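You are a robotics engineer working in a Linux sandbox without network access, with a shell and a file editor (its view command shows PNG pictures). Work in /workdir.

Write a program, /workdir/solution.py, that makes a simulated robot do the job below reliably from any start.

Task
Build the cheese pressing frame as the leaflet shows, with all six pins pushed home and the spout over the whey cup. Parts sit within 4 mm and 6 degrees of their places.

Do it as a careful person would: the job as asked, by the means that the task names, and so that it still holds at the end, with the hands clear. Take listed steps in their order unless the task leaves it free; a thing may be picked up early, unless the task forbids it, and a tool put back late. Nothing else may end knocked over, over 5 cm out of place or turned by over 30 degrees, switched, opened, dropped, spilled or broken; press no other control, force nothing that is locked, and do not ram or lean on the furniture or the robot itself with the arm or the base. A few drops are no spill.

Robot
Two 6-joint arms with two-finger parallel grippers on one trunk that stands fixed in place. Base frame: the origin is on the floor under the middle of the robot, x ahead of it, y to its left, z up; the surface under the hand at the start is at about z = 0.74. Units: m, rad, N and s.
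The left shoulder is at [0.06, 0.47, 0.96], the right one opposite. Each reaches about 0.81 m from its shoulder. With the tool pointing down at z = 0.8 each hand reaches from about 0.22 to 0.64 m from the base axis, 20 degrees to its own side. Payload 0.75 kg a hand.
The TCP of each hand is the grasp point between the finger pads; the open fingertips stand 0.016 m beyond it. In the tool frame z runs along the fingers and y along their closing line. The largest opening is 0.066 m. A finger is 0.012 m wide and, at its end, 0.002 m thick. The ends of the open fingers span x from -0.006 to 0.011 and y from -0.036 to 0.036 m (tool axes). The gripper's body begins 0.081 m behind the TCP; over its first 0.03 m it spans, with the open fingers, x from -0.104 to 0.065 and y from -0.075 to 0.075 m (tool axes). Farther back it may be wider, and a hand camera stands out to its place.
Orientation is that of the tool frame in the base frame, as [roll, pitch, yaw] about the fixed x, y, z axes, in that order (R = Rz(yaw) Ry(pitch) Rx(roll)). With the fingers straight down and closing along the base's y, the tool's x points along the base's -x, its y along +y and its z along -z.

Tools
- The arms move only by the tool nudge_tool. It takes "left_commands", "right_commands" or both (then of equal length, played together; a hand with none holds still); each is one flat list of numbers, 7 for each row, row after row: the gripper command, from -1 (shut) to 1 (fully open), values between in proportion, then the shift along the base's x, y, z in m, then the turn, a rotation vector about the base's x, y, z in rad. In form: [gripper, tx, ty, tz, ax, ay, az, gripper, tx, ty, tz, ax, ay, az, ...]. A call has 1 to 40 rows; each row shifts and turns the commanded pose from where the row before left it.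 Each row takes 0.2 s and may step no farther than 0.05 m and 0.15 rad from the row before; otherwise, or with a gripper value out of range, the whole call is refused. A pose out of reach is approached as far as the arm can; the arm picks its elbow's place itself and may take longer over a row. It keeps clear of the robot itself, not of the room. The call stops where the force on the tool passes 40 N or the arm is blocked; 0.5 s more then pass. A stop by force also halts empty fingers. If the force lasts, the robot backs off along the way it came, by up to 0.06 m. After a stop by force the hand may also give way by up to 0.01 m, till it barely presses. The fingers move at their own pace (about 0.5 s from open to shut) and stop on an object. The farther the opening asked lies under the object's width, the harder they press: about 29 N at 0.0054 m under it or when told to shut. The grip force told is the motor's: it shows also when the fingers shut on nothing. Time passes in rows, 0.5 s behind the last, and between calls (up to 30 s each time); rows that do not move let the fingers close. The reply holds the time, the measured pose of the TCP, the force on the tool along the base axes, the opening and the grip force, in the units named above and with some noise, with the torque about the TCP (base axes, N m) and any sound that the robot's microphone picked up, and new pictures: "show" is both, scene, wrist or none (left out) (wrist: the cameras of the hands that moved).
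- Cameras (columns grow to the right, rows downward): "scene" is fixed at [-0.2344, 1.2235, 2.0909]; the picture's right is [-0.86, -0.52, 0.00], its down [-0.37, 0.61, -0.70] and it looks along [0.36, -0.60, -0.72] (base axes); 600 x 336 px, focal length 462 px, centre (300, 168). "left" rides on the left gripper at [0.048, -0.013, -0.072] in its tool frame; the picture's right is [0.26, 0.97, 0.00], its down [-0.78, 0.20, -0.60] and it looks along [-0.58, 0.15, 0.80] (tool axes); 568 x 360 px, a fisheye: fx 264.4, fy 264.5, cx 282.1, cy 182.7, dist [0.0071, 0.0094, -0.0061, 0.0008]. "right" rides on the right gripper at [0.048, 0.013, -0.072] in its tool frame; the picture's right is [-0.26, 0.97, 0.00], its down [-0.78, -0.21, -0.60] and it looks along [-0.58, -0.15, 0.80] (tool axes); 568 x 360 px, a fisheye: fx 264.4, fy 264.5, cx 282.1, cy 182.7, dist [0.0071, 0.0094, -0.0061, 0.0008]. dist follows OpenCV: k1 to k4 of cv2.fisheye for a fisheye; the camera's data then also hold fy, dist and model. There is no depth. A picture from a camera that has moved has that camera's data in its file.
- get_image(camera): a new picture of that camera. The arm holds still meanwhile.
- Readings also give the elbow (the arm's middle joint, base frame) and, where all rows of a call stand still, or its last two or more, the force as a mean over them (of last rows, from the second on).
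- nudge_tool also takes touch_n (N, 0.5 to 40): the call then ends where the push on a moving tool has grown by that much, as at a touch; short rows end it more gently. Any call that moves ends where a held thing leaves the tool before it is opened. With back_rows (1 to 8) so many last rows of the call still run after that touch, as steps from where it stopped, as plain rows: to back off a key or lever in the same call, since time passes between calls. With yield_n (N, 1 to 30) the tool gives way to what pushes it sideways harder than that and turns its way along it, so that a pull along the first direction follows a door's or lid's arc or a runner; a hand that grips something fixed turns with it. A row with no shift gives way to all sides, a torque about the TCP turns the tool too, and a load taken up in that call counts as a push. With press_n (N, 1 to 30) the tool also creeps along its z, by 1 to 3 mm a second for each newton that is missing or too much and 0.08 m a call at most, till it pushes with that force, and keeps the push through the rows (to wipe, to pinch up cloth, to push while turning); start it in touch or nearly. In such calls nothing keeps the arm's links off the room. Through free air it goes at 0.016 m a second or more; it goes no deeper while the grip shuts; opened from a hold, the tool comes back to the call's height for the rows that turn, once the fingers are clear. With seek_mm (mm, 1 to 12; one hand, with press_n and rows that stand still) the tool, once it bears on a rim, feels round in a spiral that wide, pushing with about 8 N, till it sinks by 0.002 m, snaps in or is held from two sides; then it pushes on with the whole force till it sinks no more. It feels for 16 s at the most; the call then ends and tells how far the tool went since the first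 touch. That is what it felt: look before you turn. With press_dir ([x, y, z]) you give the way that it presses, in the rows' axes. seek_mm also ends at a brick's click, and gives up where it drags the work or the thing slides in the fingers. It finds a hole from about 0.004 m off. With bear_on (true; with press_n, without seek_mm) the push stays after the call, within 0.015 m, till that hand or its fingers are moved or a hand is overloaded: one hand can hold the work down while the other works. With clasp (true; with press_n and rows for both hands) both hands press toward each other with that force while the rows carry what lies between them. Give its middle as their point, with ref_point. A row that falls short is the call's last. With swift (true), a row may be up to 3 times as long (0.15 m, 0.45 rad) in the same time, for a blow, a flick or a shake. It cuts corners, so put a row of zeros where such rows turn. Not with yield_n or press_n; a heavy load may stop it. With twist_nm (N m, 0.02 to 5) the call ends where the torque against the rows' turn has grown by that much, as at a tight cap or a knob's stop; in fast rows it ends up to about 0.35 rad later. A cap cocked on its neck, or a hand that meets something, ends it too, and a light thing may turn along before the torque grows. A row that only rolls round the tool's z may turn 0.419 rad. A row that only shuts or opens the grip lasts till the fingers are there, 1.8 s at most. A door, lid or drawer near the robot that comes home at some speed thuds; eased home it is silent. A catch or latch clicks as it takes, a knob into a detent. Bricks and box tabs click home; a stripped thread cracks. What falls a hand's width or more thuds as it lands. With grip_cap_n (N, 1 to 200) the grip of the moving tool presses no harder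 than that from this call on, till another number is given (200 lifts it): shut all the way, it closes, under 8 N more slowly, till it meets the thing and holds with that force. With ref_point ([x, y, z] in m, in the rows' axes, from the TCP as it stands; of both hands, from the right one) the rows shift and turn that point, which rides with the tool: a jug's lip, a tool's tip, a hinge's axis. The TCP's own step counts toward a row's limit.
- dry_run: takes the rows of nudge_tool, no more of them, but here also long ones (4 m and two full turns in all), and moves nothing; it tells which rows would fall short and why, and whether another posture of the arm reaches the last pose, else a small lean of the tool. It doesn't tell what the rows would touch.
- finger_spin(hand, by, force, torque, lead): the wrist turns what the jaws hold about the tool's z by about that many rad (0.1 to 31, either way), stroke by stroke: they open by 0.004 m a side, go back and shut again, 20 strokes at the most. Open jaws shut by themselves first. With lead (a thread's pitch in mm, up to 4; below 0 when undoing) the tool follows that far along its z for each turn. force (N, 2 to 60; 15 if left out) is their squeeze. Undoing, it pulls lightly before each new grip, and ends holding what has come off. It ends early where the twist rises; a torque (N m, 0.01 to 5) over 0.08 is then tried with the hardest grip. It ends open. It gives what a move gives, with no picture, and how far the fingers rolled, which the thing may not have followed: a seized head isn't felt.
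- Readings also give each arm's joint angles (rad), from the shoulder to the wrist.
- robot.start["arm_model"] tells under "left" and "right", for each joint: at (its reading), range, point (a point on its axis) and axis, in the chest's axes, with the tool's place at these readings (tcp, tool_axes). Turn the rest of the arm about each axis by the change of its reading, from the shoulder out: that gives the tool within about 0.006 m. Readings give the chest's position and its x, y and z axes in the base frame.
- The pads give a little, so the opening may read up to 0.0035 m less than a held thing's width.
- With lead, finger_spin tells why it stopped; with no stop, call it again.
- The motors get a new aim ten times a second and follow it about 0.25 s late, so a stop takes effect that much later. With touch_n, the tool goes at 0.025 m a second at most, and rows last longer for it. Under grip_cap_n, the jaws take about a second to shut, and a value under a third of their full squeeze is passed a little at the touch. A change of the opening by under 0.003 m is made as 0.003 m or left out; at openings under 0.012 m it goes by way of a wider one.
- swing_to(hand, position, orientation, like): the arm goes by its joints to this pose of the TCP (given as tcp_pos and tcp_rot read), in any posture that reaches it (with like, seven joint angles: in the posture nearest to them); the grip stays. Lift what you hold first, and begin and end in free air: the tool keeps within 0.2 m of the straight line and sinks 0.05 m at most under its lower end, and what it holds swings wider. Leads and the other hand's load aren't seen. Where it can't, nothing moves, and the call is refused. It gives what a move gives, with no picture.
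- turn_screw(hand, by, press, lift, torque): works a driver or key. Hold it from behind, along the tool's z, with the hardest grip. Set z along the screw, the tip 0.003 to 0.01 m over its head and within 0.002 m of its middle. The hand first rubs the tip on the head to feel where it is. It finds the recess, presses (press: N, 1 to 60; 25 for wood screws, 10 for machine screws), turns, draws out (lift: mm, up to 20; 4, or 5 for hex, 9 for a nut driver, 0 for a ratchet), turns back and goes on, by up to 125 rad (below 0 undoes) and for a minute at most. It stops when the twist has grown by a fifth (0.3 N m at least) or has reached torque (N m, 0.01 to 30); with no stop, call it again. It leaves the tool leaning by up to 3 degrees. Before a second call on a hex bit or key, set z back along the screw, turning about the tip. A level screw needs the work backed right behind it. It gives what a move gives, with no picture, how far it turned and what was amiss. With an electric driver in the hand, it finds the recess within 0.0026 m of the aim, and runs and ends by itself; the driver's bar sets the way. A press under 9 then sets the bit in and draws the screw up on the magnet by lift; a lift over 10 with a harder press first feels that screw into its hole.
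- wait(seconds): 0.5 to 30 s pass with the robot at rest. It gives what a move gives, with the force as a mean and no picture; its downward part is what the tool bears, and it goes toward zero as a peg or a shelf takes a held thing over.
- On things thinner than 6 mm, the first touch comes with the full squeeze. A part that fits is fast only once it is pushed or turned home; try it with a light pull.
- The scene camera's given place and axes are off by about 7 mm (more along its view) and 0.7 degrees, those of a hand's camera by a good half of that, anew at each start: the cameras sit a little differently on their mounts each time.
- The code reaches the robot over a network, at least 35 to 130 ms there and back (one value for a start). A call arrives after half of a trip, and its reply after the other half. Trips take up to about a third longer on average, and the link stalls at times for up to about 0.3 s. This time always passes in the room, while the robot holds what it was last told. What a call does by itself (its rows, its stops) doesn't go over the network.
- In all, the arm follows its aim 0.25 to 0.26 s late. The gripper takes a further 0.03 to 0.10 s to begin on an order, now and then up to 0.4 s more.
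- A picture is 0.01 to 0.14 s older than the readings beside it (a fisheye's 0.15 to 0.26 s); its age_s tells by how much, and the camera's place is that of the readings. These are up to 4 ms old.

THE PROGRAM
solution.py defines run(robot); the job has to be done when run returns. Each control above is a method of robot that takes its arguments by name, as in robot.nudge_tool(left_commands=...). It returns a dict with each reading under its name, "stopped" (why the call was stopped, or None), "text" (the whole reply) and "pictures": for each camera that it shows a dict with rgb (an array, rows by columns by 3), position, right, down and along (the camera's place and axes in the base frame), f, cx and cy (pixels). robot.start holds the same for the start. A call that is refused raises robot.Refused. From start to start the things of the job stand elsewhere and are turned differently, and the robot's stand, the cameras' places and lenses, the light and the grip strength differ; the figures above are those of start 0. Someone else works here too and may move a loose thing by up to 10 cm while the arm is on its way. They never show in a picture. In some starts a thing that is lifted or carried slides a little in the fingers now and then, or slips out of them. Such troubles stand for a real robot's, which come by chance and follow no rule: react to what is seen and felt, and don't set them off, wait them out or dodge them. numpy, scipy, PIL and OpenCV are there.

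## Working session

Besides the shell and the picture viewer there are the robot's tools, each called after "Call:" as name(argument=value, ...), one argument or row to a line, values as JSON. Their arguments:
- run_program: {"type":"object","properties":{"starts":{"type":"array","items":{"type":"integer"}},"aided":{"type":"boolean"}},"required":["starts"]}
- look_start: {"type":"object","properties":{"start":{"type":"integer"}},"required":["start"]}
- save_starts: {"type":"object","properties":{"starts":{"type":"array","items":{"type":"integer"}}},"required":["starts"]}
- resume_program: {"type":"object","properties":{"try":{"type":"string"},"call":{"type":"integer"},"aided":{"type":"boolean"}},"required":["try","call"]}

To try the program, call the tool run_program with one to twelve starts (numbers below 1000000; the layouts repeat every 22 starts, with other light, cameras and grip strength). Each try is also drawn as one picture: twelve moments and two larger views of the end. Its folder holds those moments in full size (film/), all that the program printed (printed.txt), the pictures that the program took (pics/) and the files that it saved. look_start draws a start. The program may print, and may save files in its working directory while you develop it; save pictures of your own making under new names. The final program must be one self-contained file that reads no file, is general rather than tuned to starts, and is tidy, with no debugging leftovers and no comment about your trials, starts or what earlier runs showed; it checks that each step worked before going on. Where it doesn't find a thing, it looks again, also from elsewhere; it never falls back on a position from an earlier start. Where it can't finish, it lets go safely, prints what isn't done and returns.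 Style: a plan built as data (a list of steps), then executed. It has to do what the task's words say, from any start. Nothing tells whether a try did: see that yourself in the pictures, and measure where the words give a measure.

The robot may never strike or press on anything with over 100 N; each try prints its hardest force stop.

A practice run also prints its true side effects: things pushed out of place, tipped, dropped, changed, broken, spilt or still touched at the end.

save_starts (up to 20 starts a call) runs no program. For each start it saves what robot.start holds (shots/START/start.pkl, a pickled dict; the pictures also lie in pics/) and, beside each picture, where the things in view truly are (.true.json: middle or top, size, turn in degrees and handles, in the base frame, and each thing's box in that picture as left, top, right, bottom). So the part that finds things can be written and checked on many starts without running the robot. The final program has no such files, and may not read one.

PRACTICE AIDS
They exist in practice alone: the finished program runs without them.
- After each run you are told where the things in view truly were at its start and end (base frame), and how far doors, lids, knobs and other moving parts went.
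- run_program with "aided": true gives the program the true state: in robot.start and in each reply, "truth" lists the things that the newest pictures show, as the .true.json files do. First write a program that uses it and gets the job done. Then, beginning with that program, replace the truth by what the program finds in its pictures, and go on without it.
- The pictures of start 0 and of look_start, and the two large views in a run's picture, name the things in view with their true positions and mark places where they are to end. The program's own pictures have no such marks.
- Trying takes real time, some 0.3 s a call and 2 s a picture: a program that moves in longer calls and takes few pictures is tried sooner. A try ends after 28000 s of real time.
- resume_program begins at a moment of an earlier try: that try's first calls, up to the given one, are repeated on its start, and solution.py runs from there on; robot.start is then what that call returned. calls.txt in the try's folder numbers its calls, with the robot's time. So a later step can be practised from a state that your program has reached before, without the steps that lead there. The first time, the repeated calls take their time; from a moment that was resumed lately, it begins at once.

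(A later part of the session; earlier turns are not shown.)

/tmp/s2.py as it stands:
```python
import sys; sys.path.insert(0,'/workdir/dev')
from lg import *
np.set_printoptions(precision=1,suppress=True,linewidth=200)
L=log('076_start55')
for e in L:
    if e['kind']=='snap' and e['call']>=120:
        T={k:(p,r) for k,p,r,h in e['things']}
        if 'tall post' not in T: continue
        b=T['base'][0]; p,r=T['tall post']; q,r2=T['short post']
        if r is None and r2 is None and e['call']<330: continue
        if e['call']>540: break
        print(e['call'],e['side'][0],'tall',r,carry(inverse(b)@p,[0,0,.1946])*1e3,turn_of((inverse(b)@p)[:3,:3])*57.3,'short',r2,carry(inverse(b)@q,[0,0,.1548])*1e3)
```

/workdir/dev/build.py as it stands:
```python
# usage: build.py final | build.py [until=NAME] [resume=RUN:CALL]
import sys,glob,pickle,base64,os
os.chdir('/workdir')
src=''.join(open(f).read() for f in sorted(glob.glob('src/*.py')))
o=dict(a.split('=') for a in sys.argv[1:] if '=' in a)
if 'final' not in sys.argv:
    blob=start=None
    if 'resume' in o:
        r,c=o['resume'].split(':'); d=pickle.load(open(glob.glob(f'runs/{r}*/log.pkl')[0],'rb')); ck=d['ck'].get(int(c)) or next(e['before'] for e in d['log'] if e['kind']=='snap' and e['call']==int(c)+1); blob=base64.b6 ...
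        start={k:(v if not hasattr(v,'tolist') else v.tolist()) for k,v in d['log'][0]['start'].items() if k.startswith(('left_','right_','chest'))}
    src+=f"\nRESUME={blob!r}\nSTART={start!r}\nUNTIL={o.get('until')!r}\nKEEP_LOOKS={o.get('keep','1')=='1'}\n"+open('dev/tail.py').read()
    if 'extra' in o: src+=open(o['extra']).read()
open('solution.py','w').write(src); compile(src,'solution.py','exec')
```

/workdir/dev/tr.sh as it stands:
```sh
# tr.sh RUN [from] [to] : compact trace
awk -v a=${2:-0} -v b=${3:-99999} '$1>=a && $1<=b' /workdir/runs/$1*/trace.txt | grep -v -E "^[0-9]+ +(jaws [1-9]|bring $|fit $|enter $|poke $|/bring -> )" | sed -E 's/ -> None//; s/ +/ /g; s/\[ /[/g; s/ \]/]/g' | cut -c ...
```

```bash
cd /workdir && bash dev/tr.sh 076_start55 321 500 | cut -c1-130 | grep -v "glide err"; sed -i "s/075_start55/076_start55/" /tmp/s2.py && python /tmp/s2.py | cut -c1-130 | grep True; python /tmp/s4.py 076_start55
```

```text
321 ==== STEP guide bar call 321
321 gauge 
326 look r 14 dtool [-0.1 0.5 0.3]
328 look r 14 dtool [0.5 0.7 0.3]
328 gauge 
334 look l 10 dtool [0.2 -0.1 -0.1]
336 look l 13 dtool [-0.6 0.1 -0.]
336 next_move guide bar -> move guide bar 0.1 
336 take guide bar left c0.0+0.1 w38 gap58 z[0 -21 -98] x[0 -98 21] at[0 27 18]
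337 travel_to err[-0.4 -1.1 -1.3 -0.2 0.2 -0.]
338 look l 2 dtool [0.3 0.1 -0.2]
341 look l 2 dtool [-0.1 -0.1 0.2]
343 steer err[1.6 -0.3 1.5 -0.1 -0.3 0.2]
344 steer err[-1.4 0.3 -0.9 -0.2 -0.8 0.1]
345 jaws 0.0m 37.2
347 look l 2 held:True dtool [-0. 0.1 -0.4] dheld [0.6 0.2 0. -1.1 -0. -0.5]
349 travel_to err[0.2 1. -2.3 0.1 0.1 0.1]
350 look l 10 held:True dtool [-0.8 -0.5 0.9] dheld [-0. 0.1 0.2 -0. -0.1 0.]
353 look l 9 held:True dtool [0.2 -0.1 -0.5] dheld [0. -0. 0.1 -0. -0. -0.]
355 look l 7 held:True dtool [0.8 -0.3 -0.9] dheld [0. 0. -0. -0. 0. 0.]
357 look l 10 held:True dtool [-0.5 0.2 0.6] dheld [-0. -0. -0.1 0.1 0.1 -0.]
358 steer err[0.2 0.5 0.7 0.4 0. -0.]
359 steer err[0. -0.4 -0.6 0.2 -0.3 -0.1]
360 steer err[0. -0.9 1.8 -0.1 -0.6 -0.1]
361 steer err[-0.1 -0.3 -0.4 0. -0.5 -0.2]
362 look l 10 held:True dtool [-0.2 -0.4 0.3] dheld [-0. 0. 0. 0. -0. 0.]
363 steer err[-0.5 -0.3 -0.6 0.2 -0.5 -0.2]
363 dip 
364 steer err[-0.3 0.6 -0.8 0.3 -0.4 -0.2]
365 steer err[-0.1 0.4 -0.4 0.2 -0.5 -0.2]
366 steer err[-0.3 0.6 -1.4 0.2 -0.5 -0.1]
367 look l 11 held:True dtool [0.3 0.4 0.1] dheld [0. -0. 0. 0.2 -0. 0.]
368 push 0.4N err[-0.7 0.3 -2.9 0.6 0.5 0.1]
368 slide 60.0m -> 57.7m 
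370 look l 11 held:True dtool [0.1 -0.3 -0.1] dheld [0. 0. -0. -0. 0.1 0.]
371 steer err[-0. 0.2 0.4 0. 0. 0.1]
372 steer err[-0. 0.1 0.3 -0.2 -0.1 0.]
373 steer err[0.1 -0.4 1.2 -0.3 -0.4 -0.1]
374 look l 12 held:True dtool [-0. 0.3 0.3] dheld [0. 0. 0. -0. -0. -0.]
374 dip 
375 steer err[0.3 -0.3 1.2 -0.5 -0.4 -0.1]
376 steer err[0.4 -0.5 1.2 -0.6 -0.5 -0.1]
377 steer err[0.3 -0.4 1.2 -0.6 -0.6 -0.1]
378 steer err[0.1 -0.8 1.5 -0.9 -0.8 -0.4]
379 steer err[-0.3 -0. -0.1 -0.8 -0.8 -0.3]
380 look l 11 held:True dtool [-0.1 0.2 -0.] dheld [-0. -0. 0. -0. 0. 0.]
381 push 0.4N err[0. -0.3 -4.3 0.1 0.3 0.2]
382 push 1.5N err[-0.5 -0.5 0.9 -0.3 0.4 0.1]
382 slide -1.0m -> 0.6m 
384 look l 11 held:True dtool [0.1 0.2 0.3] dheld [0.1 0. -0.1 -0. 0.2 0.]
387 look l 12 dtool [-0.1 -0.4 -0.3]
387 review -> True off[0.4 -1.1 0.2] rot[-0.5 0.8 -0.] h0.2
326 r tall True [  0.7  86.  216.3] [-0.2 -0.   0.3] short True [  0.2 -84.5 175. ]
328 r tall None [  0.6  85.9 216.3] [-0.2 -0.   0.3] short True [ -0.2 -85.4 175.6]
334 l tall True [ -0.5  85.4 215.6] [-0.1 -0.4 -0.7] short None [ -0.2 -85.4 175.6]
336 l tall True [ -0.4  85.1 216.1] [ 0.  -0.3 -0.6] short None [ -0.2 -85.4 175.6]
353 l tall True [  0.5  85.9 216.9] [-0.2 -0.1 -0.4] short None [ -0.2 -85.4 175.6]
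355 l tall True [ -0.2  85.9 216.7] [-0.3 -0.3 -0.2] short None [ -0.2 -85.4 175.6]
367 l tall True [ -0.4  85.6 216.4] [-0.2 -0.3 -0.2] short None [ -0.2 -85.4 175.6]
370 l tall True [ -0.4  85.6 216.7] [-0.1 -0.3 -0.1] short None [ -0.2 -85.4 175.6]
374 l tall True [ -0.5  85.3 216.7] [-0.1 -0.3 -0.1] short None [ -0.2 -85.4 175.5]
380 l tall True [ -0.4  85.1 216.8] [ 0.  -0.3 -0.1] short None [ -0.2 -85.4 175.5]
384 l tall True [ -0.4  85.  216.8] [ 0.  -0.3 -0.1] short None [ -0.2 -85.4 175.5]
387 l tall True [ -0.4  84.9 216.9] [-0.1 -0.3  0.4] short None [ -0.2 -85.4 175.5]
076_start55
   367 tall True [ 0.2  1.2 -6.2] short None [-0.   2.3 32.7] rot [ 0.6 -0.6 -0.6] sp [ -0.2 -85.4 175.6]
   370 tall True [  0.   -1.  -26.4] short None [ 0.5 -0.1 13.2] rot [ 0.5  0.2 -0.4] sp [ -0.2 -85.4 175.6]
   374 tall True [  0.6  -0.8 -36.3] short None [ 0.1 -0.1  4.5] rot [ 0.1 -0.2 -0.6] sp [ -0.2 -85.4 175.5]
   380 tall True [  0.4  -0.2 -50.6] short None [-0.4  0.2 -7.9] rot [-0.5 -0.7 -0.8] sp [ -0.2 -85.4 175.5]
   384 tall True [ -0.3  -1.3 -80. ] short None [  0.2  -1.  -38.4] rot [-0.2  0.3 -0.3] sp [ -0.2 -85.4 175.5]
```

```bash
cd /workdir && python dev/build.py
```

```text
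(no output)
```

Call:
run_program(
  starts=[56,58],
  aided=false,
)

```text
start 56: the program ran to its end; ended at 2042 s after 1097 calls; force stops 0; side effects: none; picture: runs/077_start56/film.png
truly, at the start (base frame, m): tall post middle [0.593, 0.485, 0.753], turned 76.0 degrees; short post middle [0.52, 0.485, 0.753], turned 94.0 degrees; spouted dish middle [0.534, -0.078, 0.754], turned -4.0 degrees; baby cheese mould middle [0.519, -0.235, 0.77], turned 138.0 degrees; blue follower middle [0.395, -0.049, 0.755], turned -124.0 degrees; guide bar middle [0.449, 0.511, 0.749], turned 97.0 degrees; forked plunger middle [0.336, 0.57, 0.75], turned -128.0 degrees; press lever middle [0.527, 0.235, 0.751], turned -89.0 degrees; weight peg middle [0.389, -0.357, 0.78], turned 93.0 degrees; knobbed pin middle [0.352, 0.01, 0.748], turned 50.0 degrees; knobbed pin middle [0.26, 0.011, 0.761], turned -178.0 degrees; knobbed pin middle [0.342, -0.305, 0.748], turned 75.0 degrees; knobbed pin middle [0.256, -0.338, 0.748], turned -88.0 degrees; knobbed pin middle [0.326, -0.159, 0.748], turned -116.0 degrees; knobbed pin middle [0.241, 0.091, 0.748], turned -158.0 degrees; large iron weight middle [0.406, -0.149, 0.748], turned -68.0 degrees
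truly, at the end (base frame, m): tall post middle [0.431, 0.233, 0.859], turned 90.0 degrees; short post middle [0.43, 0.064, 0.838], turned 90.0 degrees; spouted dish middle [0.412, 0.151, 0.775], turned -90.0 degrees; baby cheese mould middle [0.43, 0.152, 0.794], turned 70.0 degrees; blue follower middle [0.431, 0.153, 0.821], turned 21.0 degrees; guide bar middle [0.431, 0.147, 0.885], turned -90.0 degrees; forked plunger middle [0.432, 0.146, 0.895], turned 90.0 degrees; press lever middle [0.431, 0.111, 0.937], turned -90.0 degrees; weight peg middle [0.431, -0.008, 0.968], turned 70.0 degrees; knobbed pin middle [0.428, 0.232, 0.903], turned 89.0 degrees; knobbed pin middle [0.422, 0.065, 0.782], turned -88.0 degrees; knobbed pin middle [0.427, 0.23, 0.942], turned -89.0 degrees; knobbed pin middle [0.429, 0.145, 0.939], turned -94.0 degrees; knobbed pin middle [0.422, 0.234, 0.783], turned -89.0 degrees; knobbed pin middle [0.429, 0.063, 0.902], turned 88.0 degrees; large iron weight middle [0.431, -0.008, 0.954], turned -143.0 degrees
calls 1097 pics 249 real 2444 s, in calls 2191 s; shortpost@46 tallpost@85 rightsock@121 leftsocke@154 cup@196 dish@228 dish@253 mould@289 mould@314 follower@345 guidebar@375 rightbarp@489 leftbarpi@546 plunger@596 lever@627 pivotpin@671 pivotpin@693 pivotpin@718 plungerpi@777 plungerpi@801 peg@847 largeweig@879 middlingw@911 smallweig@947 recheck@979

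start 58: the program ran to its end; ended at 2262 s after 1147 calls; force stops 0; side effects: none; picture: runs/077_start58/film.png
truly, at the start (base frame, m): tall post middle [0.647, 0.479, 0.753], turned 97.0 degrees; short post middle [0.54, 0.476, 0.753], turned 111.0 degrees; spouted dish middle [0.514, -0.047, 0.754], turned 6.0 degrees; baby cheese mould middle [0.53, -0.276, 0.77], turned -94.0 degrees; blue follower middle [0.361, -0.017, 0.755], turned 95.0 degrees; guide bar middle [0.447, 0.411, 0.749], turned -85.0 degrees; forked plunger middle [0.308, 0.416, 0.75], turned -58.0 degrees; press lever middle [0.528, 0.206, 0.751], turned 92.0 degrees; weight peg middle [0.45, -0.292, 0.78], turned -61.0 degrees; knobbed pin middle [0.237, 0.134, 0.748], turned 16.0 degrees; knobbed pin middle [0.37, -0.207, 0.748], turned 143.0 degrees; knobbed pin middle [0.264, -0.314, 0.748], turned 104.0 degrees; knobbed pin middle [0.63, -0.167, 0.748], turned -150.0 degrees; knobbed pin middle [0.296, -0.099, 0.75], turned 68.0 degrees; knobbed pin middle [0.384, -0.293, 0.748], turned 119.0 degrees; large iron weight middle [0.627, -0.254, 0.748], turned -45.0 degrees
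truly, at the end (base frame, m): tall post middle [0.43, 0.233, 0.859], turned 90.0 degrees; short post middle [0.43, 0.065, 0.838], turned 90.0 degrees; spouted dish middle [0.413, 0.149, 0.775], turned -91.0 degrees; baby cheese mould middle [0.431, 0.148, 0.794], turned 154.0 degrees; blue follower middle [0.432, 0.149, 0.821], turned 55.0 degrees; guide bar middle [0.43, 0.149, 0.885], turned -90.0 degrees; forked plunger middle [0.431, 0.149, 0.895], turned 90.0 degrees; press lever middle [0.431, 0.112, 0.938], turned -89.0 degrees; weight peg middle [0.433, -0.007, 0.968], turned -124.0 degrees; knobbed pin middle [0.42, 0.235, 0.783], turned -91.0 degrees; knobbed pin middle [0.427, 0.064, 0.902], turned -95.0 degrees; knobbed pin middle [0.425, 0.231, 0.942], turned -90.0 degrees; knobbed pin middle [0.428, 0.146, 0.939], turned -90.0 degrees; knobbed pin middle [0.419, 0.065, 0.782], turned -88.0 degrees; knobbed pin middle [0.427, 0.232, 0.903], turned -89.0 degrees; large iron weight middle [0.433, -0.007, 0.955], turned 99.0 degrees
tall post: the left arm cannot reach
right bar pin: the pin does not go in
peg: the peg is not in its place
middling weight: the middling weight is not in its place
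middling weight: the jaws have not caught the middling weight
middling weight: the middling weight is not where it was
middling weight: the jaws have not caught the middling weight
middling weight: there is no way to bring the middling weight
middling weight there is no way to bring the middling weight
calls 1147 pics 255 real 2494 s, in calls 2276 s; shortpost@53 tallpost@83 tallpost@90 tallpost@113 rightsock@146 leftsocke@180 cup@216 dish@250 dish@274 mould@308 mould@332 follower@362 guidebar@392 rightbarp@453 rightbarp@544 rightbarp@553 leftbarpi@615 leftbarpi@638 plunger@689 lever@719 lever@741 pivotpin@788 pivotpin@811 pivotpin@836 pivotpin@859 plungerpi@899 plungerpi@922 peg@956 peg@993 largeweig@1015 middlingw@1047 middlingw@1099 middlingw@1111 middlingw@1114 middlingw@1143 middlingw@1147
```

```bash
cd /workdir; bash dev/tr.sh 077_start58 970 1147 | cut -c1-140 | grep -v -E "glide err|travel_to err"
```

```text
970 look r 4 held:True dtool [0.1 -0.2 0.5] dheld [0.7 -0.4 -0.6 0.7 -0.3 0.3]
974 look r 16 held:True dtool [-1.1 1.3 -0.5] dheld [0.4 0.1 -0.7 -0.1 -0. -0.]
976 look r 16 held:True dtool [-0.2 0.4 0.2] dheld [-0. 0. -0.1 -0. -0. -0.]
977 steer err[0.4 -0.1 1.5 0.2 -0.4 -0.]
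978 steer err[0.2 -0.2 1. 0.4 -0.5 0.]
979 steer err[1.5 -0.1 0.7 0.6 -0.7 0.1]
980 steer err[0. -0.5 -1.2 0.5 -0.6 0.1]
981 push 0.4N err[-0.8 -0.5 -4.4 -0.4 0.3 -0.2]
981 slide 7.2m -> 2.8m 
982 look r 16 held:True dtool [0.4 0.4 0.6] dheld [0.1 0.1 0. -0.1 0. -0.]
983 push 1.5N err[-0.5 -0.3 1.5 -0. 0.3 -0.1]
983 slide -1.0m -> 0.4m 
985 look r 15 held:True dtool [-0.1 0. -0.2] dheld [-0. 0. -0. -0. -0. -0.]
988 look r 17 dtool [-0.4 0.7 -0.6]
991 look r 16 dtool [-0.4 0.8 -0.7]
993 look r 14 dtool [-0.1 1.6 -0.6]
993 review -> True off[-0.5 -0.8 4.2] rot[0.1 -0. -0.] h4.3
993 SETBACK the peg is not in its place
993 ==== STEP peg call 993
993 next_move peg -> move peg 0.1 
993 take peg right c0.0+0.1 w10 gap30 z[0 37 -93] x[0 93 37] at[0 -5 52]
996 look r 16 dtool [-0.8 1.3 -0.5]
999 look r 16 dtool [-0.2 -0.1 0.4]
1001 steer err[-0.7 0.2 -1.2 -0.3 0. 0.2]
1002 steer err[0.7 -0.2 0.7 -0.7 0.2 0.2]
1003 jaws 0.0m 9.7
1004 look r 16 held:True dtool [-0.1 0.4 -0.1] dheld [0.5 -0.4 1.5 0.9 -0.3 0.3]
1005 push 1.5N err[-0. -0.8 2.7 0.4 -0.1 -0.1]
1006 push 2.7N err[-0.3 -0.3 0.2 0.2 -0.3 -0.1]
1007 push 2.8N err[0.4 -1.4 0.8 0.1 -0. -0.3]
1007 slide -1.0m -> -0.2m 
1009 look r 15 held:True dtool [-0.5 0.2 0.] dheld [0.9 0.7 0.4 -0.4 0.7 -0.2]
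1012 look r 17 dtool [-0.1 0.3 -0.7]
1015 look r 16 dtool [-0.4 0.3 -0.5]
1015 review -> True off[-0.6 -0.6 2.7] rot[0. -0.4 -0.] h2.7
1015 ==== STEP large weight call 1015
1015 next_move large weight -> move large weight 0.1 
1015 take large weight right c0.0+0.1 w54 gap66 z[0 50 -87] x[0 87 50] at[0 -9 17]
1018 look r 1 dtool [-0.1 -0.2 1.1]
1021 look r 1 dtool [0.1 -0.1 0.3]
1023 steer err[0. -0.6 -0.3 -0. -0.3 0.3]
1024 steer err[-0.2 0.2 -1. -0. -0.2 0.2]
1025 jaws 0.0m 53.6
1027 look r 1 held:True dtool [0. -0. 0.] dheld [-0.2 -0.3 0.1 0.6 0. 0.4]
1031 look r 12 held:True dtool [-0.9 1.1 0.1] dheld [-0. -0.1 0. 0.2 -0.3 0.1]
1033 look r 14 held:True dtool [0.1 0.3 -0.1] dheld [0. -0. -0. 0.1 0. -0.]
1034 steer err[0.7 -0.8 0.7 0.2 -0.2 -0.2]
1035 steer err[-0.1 -0.1 -0.3 0.3 -0.4 -0.]
1036 steer err[-0.2 -0.5 -0.3 0.6 -0.6 0.1]
1037 push 0.4N err[-0.2 0.3 -0.6 0.2 -0.1 -0.2]
1037 slide 53.5m -> 52.9m 
1038 look r 11 held:True dtool [0.1 0.4 0.3] dheld [0.1 -0. 0.1 0.1 0.6 0.]
1039 push 0.4N err[-0.7 0.1 -1.4 0.1 -0. -0.2]
1040 push 0.4N err[0.3 -0. -0.7 -0.1 0. -0.2]
1041 push 0.4N err[0.2 -0.2 -1.5 -0.1 0. -0.1]
1042 push 1.5N err[-0.2 -0.3 -2. -0.1 -0.1 -0.1]
1042 slide -1.0m -> -3.0m 
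1044 look r 12 held:True dtool [-0.2 0.9 0.1] dheld [-0. 0. -0. -0.2 -0.5 -0.]
1047 look r 11 dtool [-0. 1.9 0.5]
1047 review -> True off[-0.1 -1.2 -2.6] rot[1.1 -0.1 0.] h-2.6
1047 ==== STEP middling weight call 1047
1047 next_move middling weight -> move middling weight 0.4 
1047 take middling weight right c0.0+0.1 w44 gap64 z[0 50 -87] x[0 87 50] at[0 -9 17]
1051 look r 2 dtool [0.2 -0.2 0.3]
1054 look r 2 dtool [0. -0.2 0.]
1056 steer err[0. 0.1 0.7 -0.1 -0. -0.6]
1057 steer err[-1.4 0.6 0.6 -0.1 0. -0.5]
1058 jaws 0.0m 43.3
1060 look r 2 held:True dtool [0.1 -0.2 -0.1] dheld [0.6 -0.3 0.4 0.6 0.4 0.4]
1063 look r 11 held:True dtool [-0.3 2.1 -0.3] dheld [0. -0. 0.1 0.1 -0.2 0.1]
1065 look r 12 held:True dtool [-0. 0.8 -0.3] dheld [0. -0. 0. 0.1 0. 0.]
1066 steer err[0.3 -0.7 -0.4 -0.1 -0.5 -0.1]
1067 steer err[0.9 -0.4 1.2 0.3 -0.7 -0.2]
1068 steer err[-0.8 -0.1 -1.7 0.3 -0.7 -0.1]
1069 steer err[-0.9 0. -1.7 0.4 -0.8 0.]
1070 steer err[0.6 -0.4 -1.1 0.7 -1. 0.3]
1071 push 0.4N err[-0.4 0.8 3.8 0.5 -0.4 0.]
1072 push 2.0N err[0.6 0.8 1.8 0.3 -0.3 -0.1]
1073 push 2.5N err[1. 1.8 0.8 0.5 -0.2 -0.3]
1074 push 2.5N err[1.2 1.4 3.3 0.4 -0.1 -0.5]
1074 slide 37.5m -> 40.8m 
1075 look r 10 held:True dtool [-0.3 -0.1 0.] dheld [-0. -0. -0. 0. -0.2 0.]
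1076 push 0.4N err[4.5 1.8 15.2 1.8 -0.9 -0.8]
1077 push 1.6N err[0.4 1.5 2.7 0.5 -0.2 -0.3]
1078 push 3.6N err[0.3 1. 0.9 0.3 -0.1 -0.2]
1079 push 3.6N err[0.8 0.2 1.2 0.3 -0.2 -0.4]
1080 push 3.6N err[-1.6 0.4 2.5 0.4 -0.1 -0.2]
1081 push 3.6N err[0.5 0.8 1.3 0.3 -0.4 -0.1]
1082 push 3.6N err[-0.3 1.5 1.3 0.3 -0.2 -0.1]
1083 push 6.8N err[-0.6 0.2 0.1 0. 0.3 -0.2]
1084 push 6.8N err[0.5 1.7 8.4 1. -0.4 -0.]
1085 push 7.0N err[-1.4 0.3 1.4 0.4 0.4 -0.4]
1086 push 7.0N err[1.1 -0.1 1.6 0.5 -0.1 -0.4]
1087 push 7.0N err[-1.5 0.2 2.5 0.4 0.1 -0.2]
1088 push 7.0N err[-0.2 -0.5 0.7 0.3 -0.1 -0.3]
1089 push 7.0N err[-0.1 0.6 1.9 0.3 -0.1 -0.1]
1089 slide -1.0m -> 33.2m 
1091 look r 9 -middling weight held:False dtool [-0.3 0.8 -0.2] dheld [0. 0. 0. -0. -0. -0.]
1094 look r 11 -peg -middling weight dtool [-0.5 1.5 0.1]
1097 look r 7 dtool [-0.6 1.8 0.5]
1099 look r 4 dtool [-0.2 1.2 -0.1]
1099 review -> True off[-2.8 -5. -3.2] rot[0.2 0.9 0.] h-3.0
1099 SETBACK the middling weight is not in its place
1099 ==== STEP middling weight call 1099
1099 next_move middling weight -> move middling weight 0.6 
1099 take middling weight right c0.2+0.1 w44 gap64 z[0 50 -87] x[0 -87 -50] at[0 -3 20]
1102 look r 14 -middling weight dtool [-0.9 2. 0.3]
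1105 look r 14 -middling weight dtool [0.2 0.7 0.4]
1107 steer err[0.4 -0.4 -0.7 0.3 0. -0.2]
1108 steer err[0.1 -0.3 -0.9 0.2 0.1 -0.2]
1109 jaws 0.0m 0.0
1111 /take !! Setback('the jaws have not caught the middling weight')
1111 SETBACK the jaws have not caught the middling weight
1111 ==== STEP middling weight call 1111
1111 next_move middling weight -> move middling weight 1.8 
1111 take middling weight right c0.5+0.1 w44 gap64 z[0 37 -93] x[0 -93 -37] at[0 -1 20]
1114 look r 15 dtool [-2.9 2.6 -0.8]
1114 /take !! Setback('the middling weight is not where it was')
1114 SETBACK the middling weight is not where it was
1114 ==== STEP middling weight call 1114
1114 next_move middling weight -> move middling weight 1.6 
1114 take middling weight right c0.3+0.1 w44 gap64 z[0 37 -93] x[0 93 37] at[0 -7 18]
1117 look r 15 -middling weight dtool [-2.1 2.2 -1.4]
1120 look r 16 -pin -middling weight dtool [-1.1 0.6 0.5]
1122 steer err[0.9 0.8 0.7 -0.4 0.3 0.4]
1123 steer err[0.3 -0.1 0.5 -0.6 0.5 0.3]
1124 jaws 0.0m 0.0
1126 find_anew 
1129 look r 10 dtool [-1.2 0.8 0.3]
1131 look r 12 dtool [0.3 -0.2 1.2]
1133 look r 13 dtool [0.3 0.4 -0.2]
1137 look l 16 -pin dtool [-0.3 1.1 -0.1]
1141 look r 5 dtool [0.4 -0.6 0.8]
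1143 look r 5 NEW middling weight dtool [0.2 -0.2 1.2]
1143 /find_anew -> True 
1143 /take !! Setback('the jaws have not caught the middling weight')
1143 SETBACK the jaws have not caught the middling weight
1143 ==== STEP middling weight call 1143
1143 gauge 
1145 look r 3 dtool [2.4 -1. 0.7]
1147 look r 2 dtool [0.9 -0.9 1.2]
1147 next_move middling weight -> NO MOVE 
1147 SETBACK there is no way to bring the middling weight
1147 ==== STEP middling weight call 1147
1147 next_move middling weight -> NO MOVE 
1147 SETBACK there is no way to bring the middling weight
```

View /workdir/runs/077_start58/film.png

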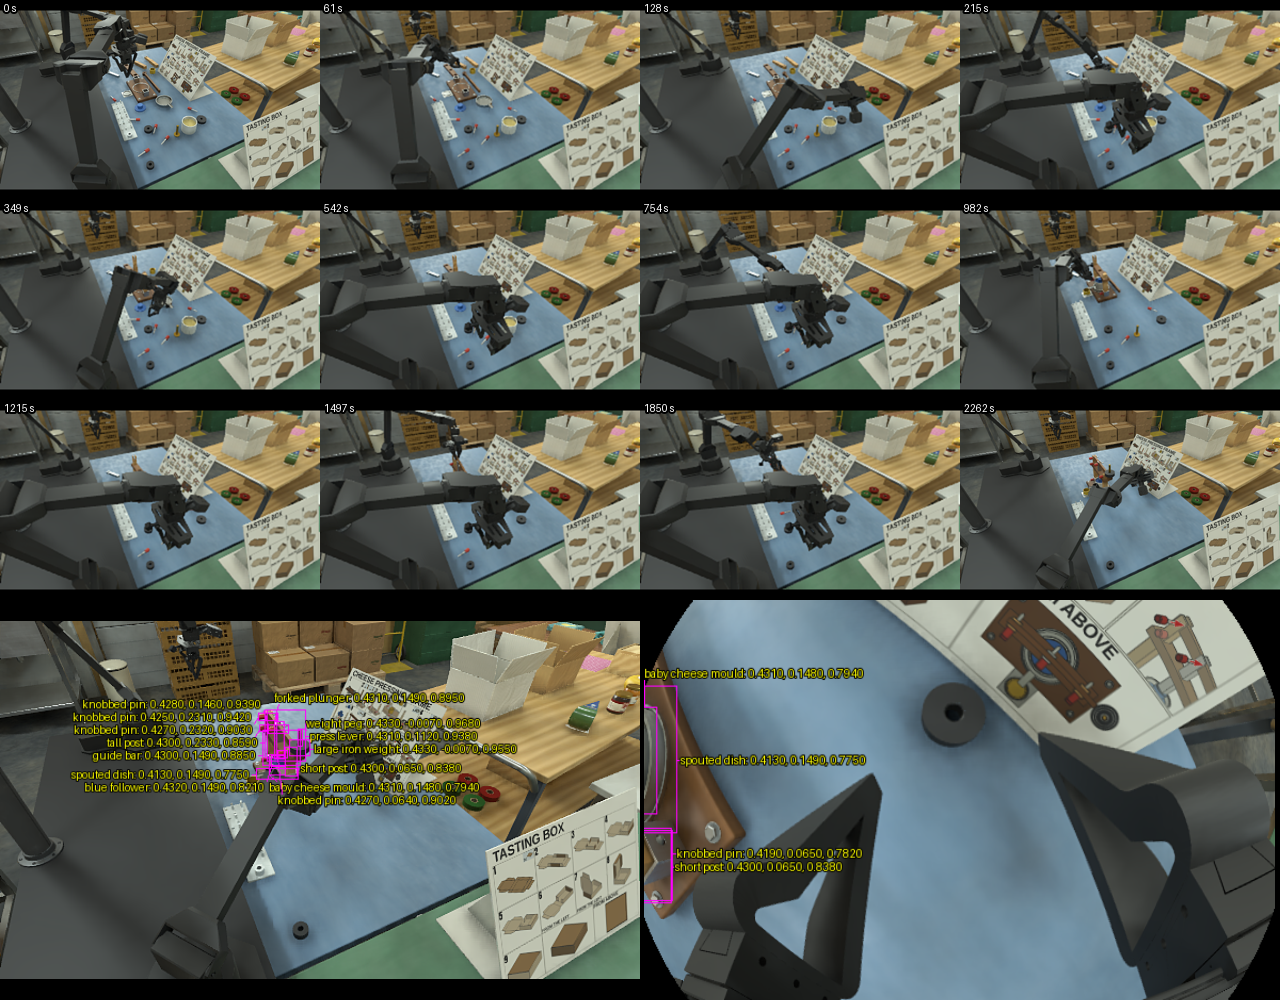

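```bash
cd /workdir && for f in runs/0[5-7]*/trace.txt; do awk -v f=${f:5:12} '/==== STEP/{s=$4} /review ->/ && (s=="peg"||s=="large"||s=="middling"||s=="small"){sub(/.*off/,""); gsub(/ +/," "); sub(/rot.*h/,"h"); o=o " " substr(s,1,1) $0} END{if(o)print f, o}' $f; done; python dev/lg.py 077_start58 1063 1065 1075 1091 both f="peg:0,0,0.07" w=200,170 s=2.4 c=4; grep -n -A10 "def peg_shape" src/e_parts.py; grep -n -A6 "def weight_shape" src/e_parts.py
```

```text
(no output)
```

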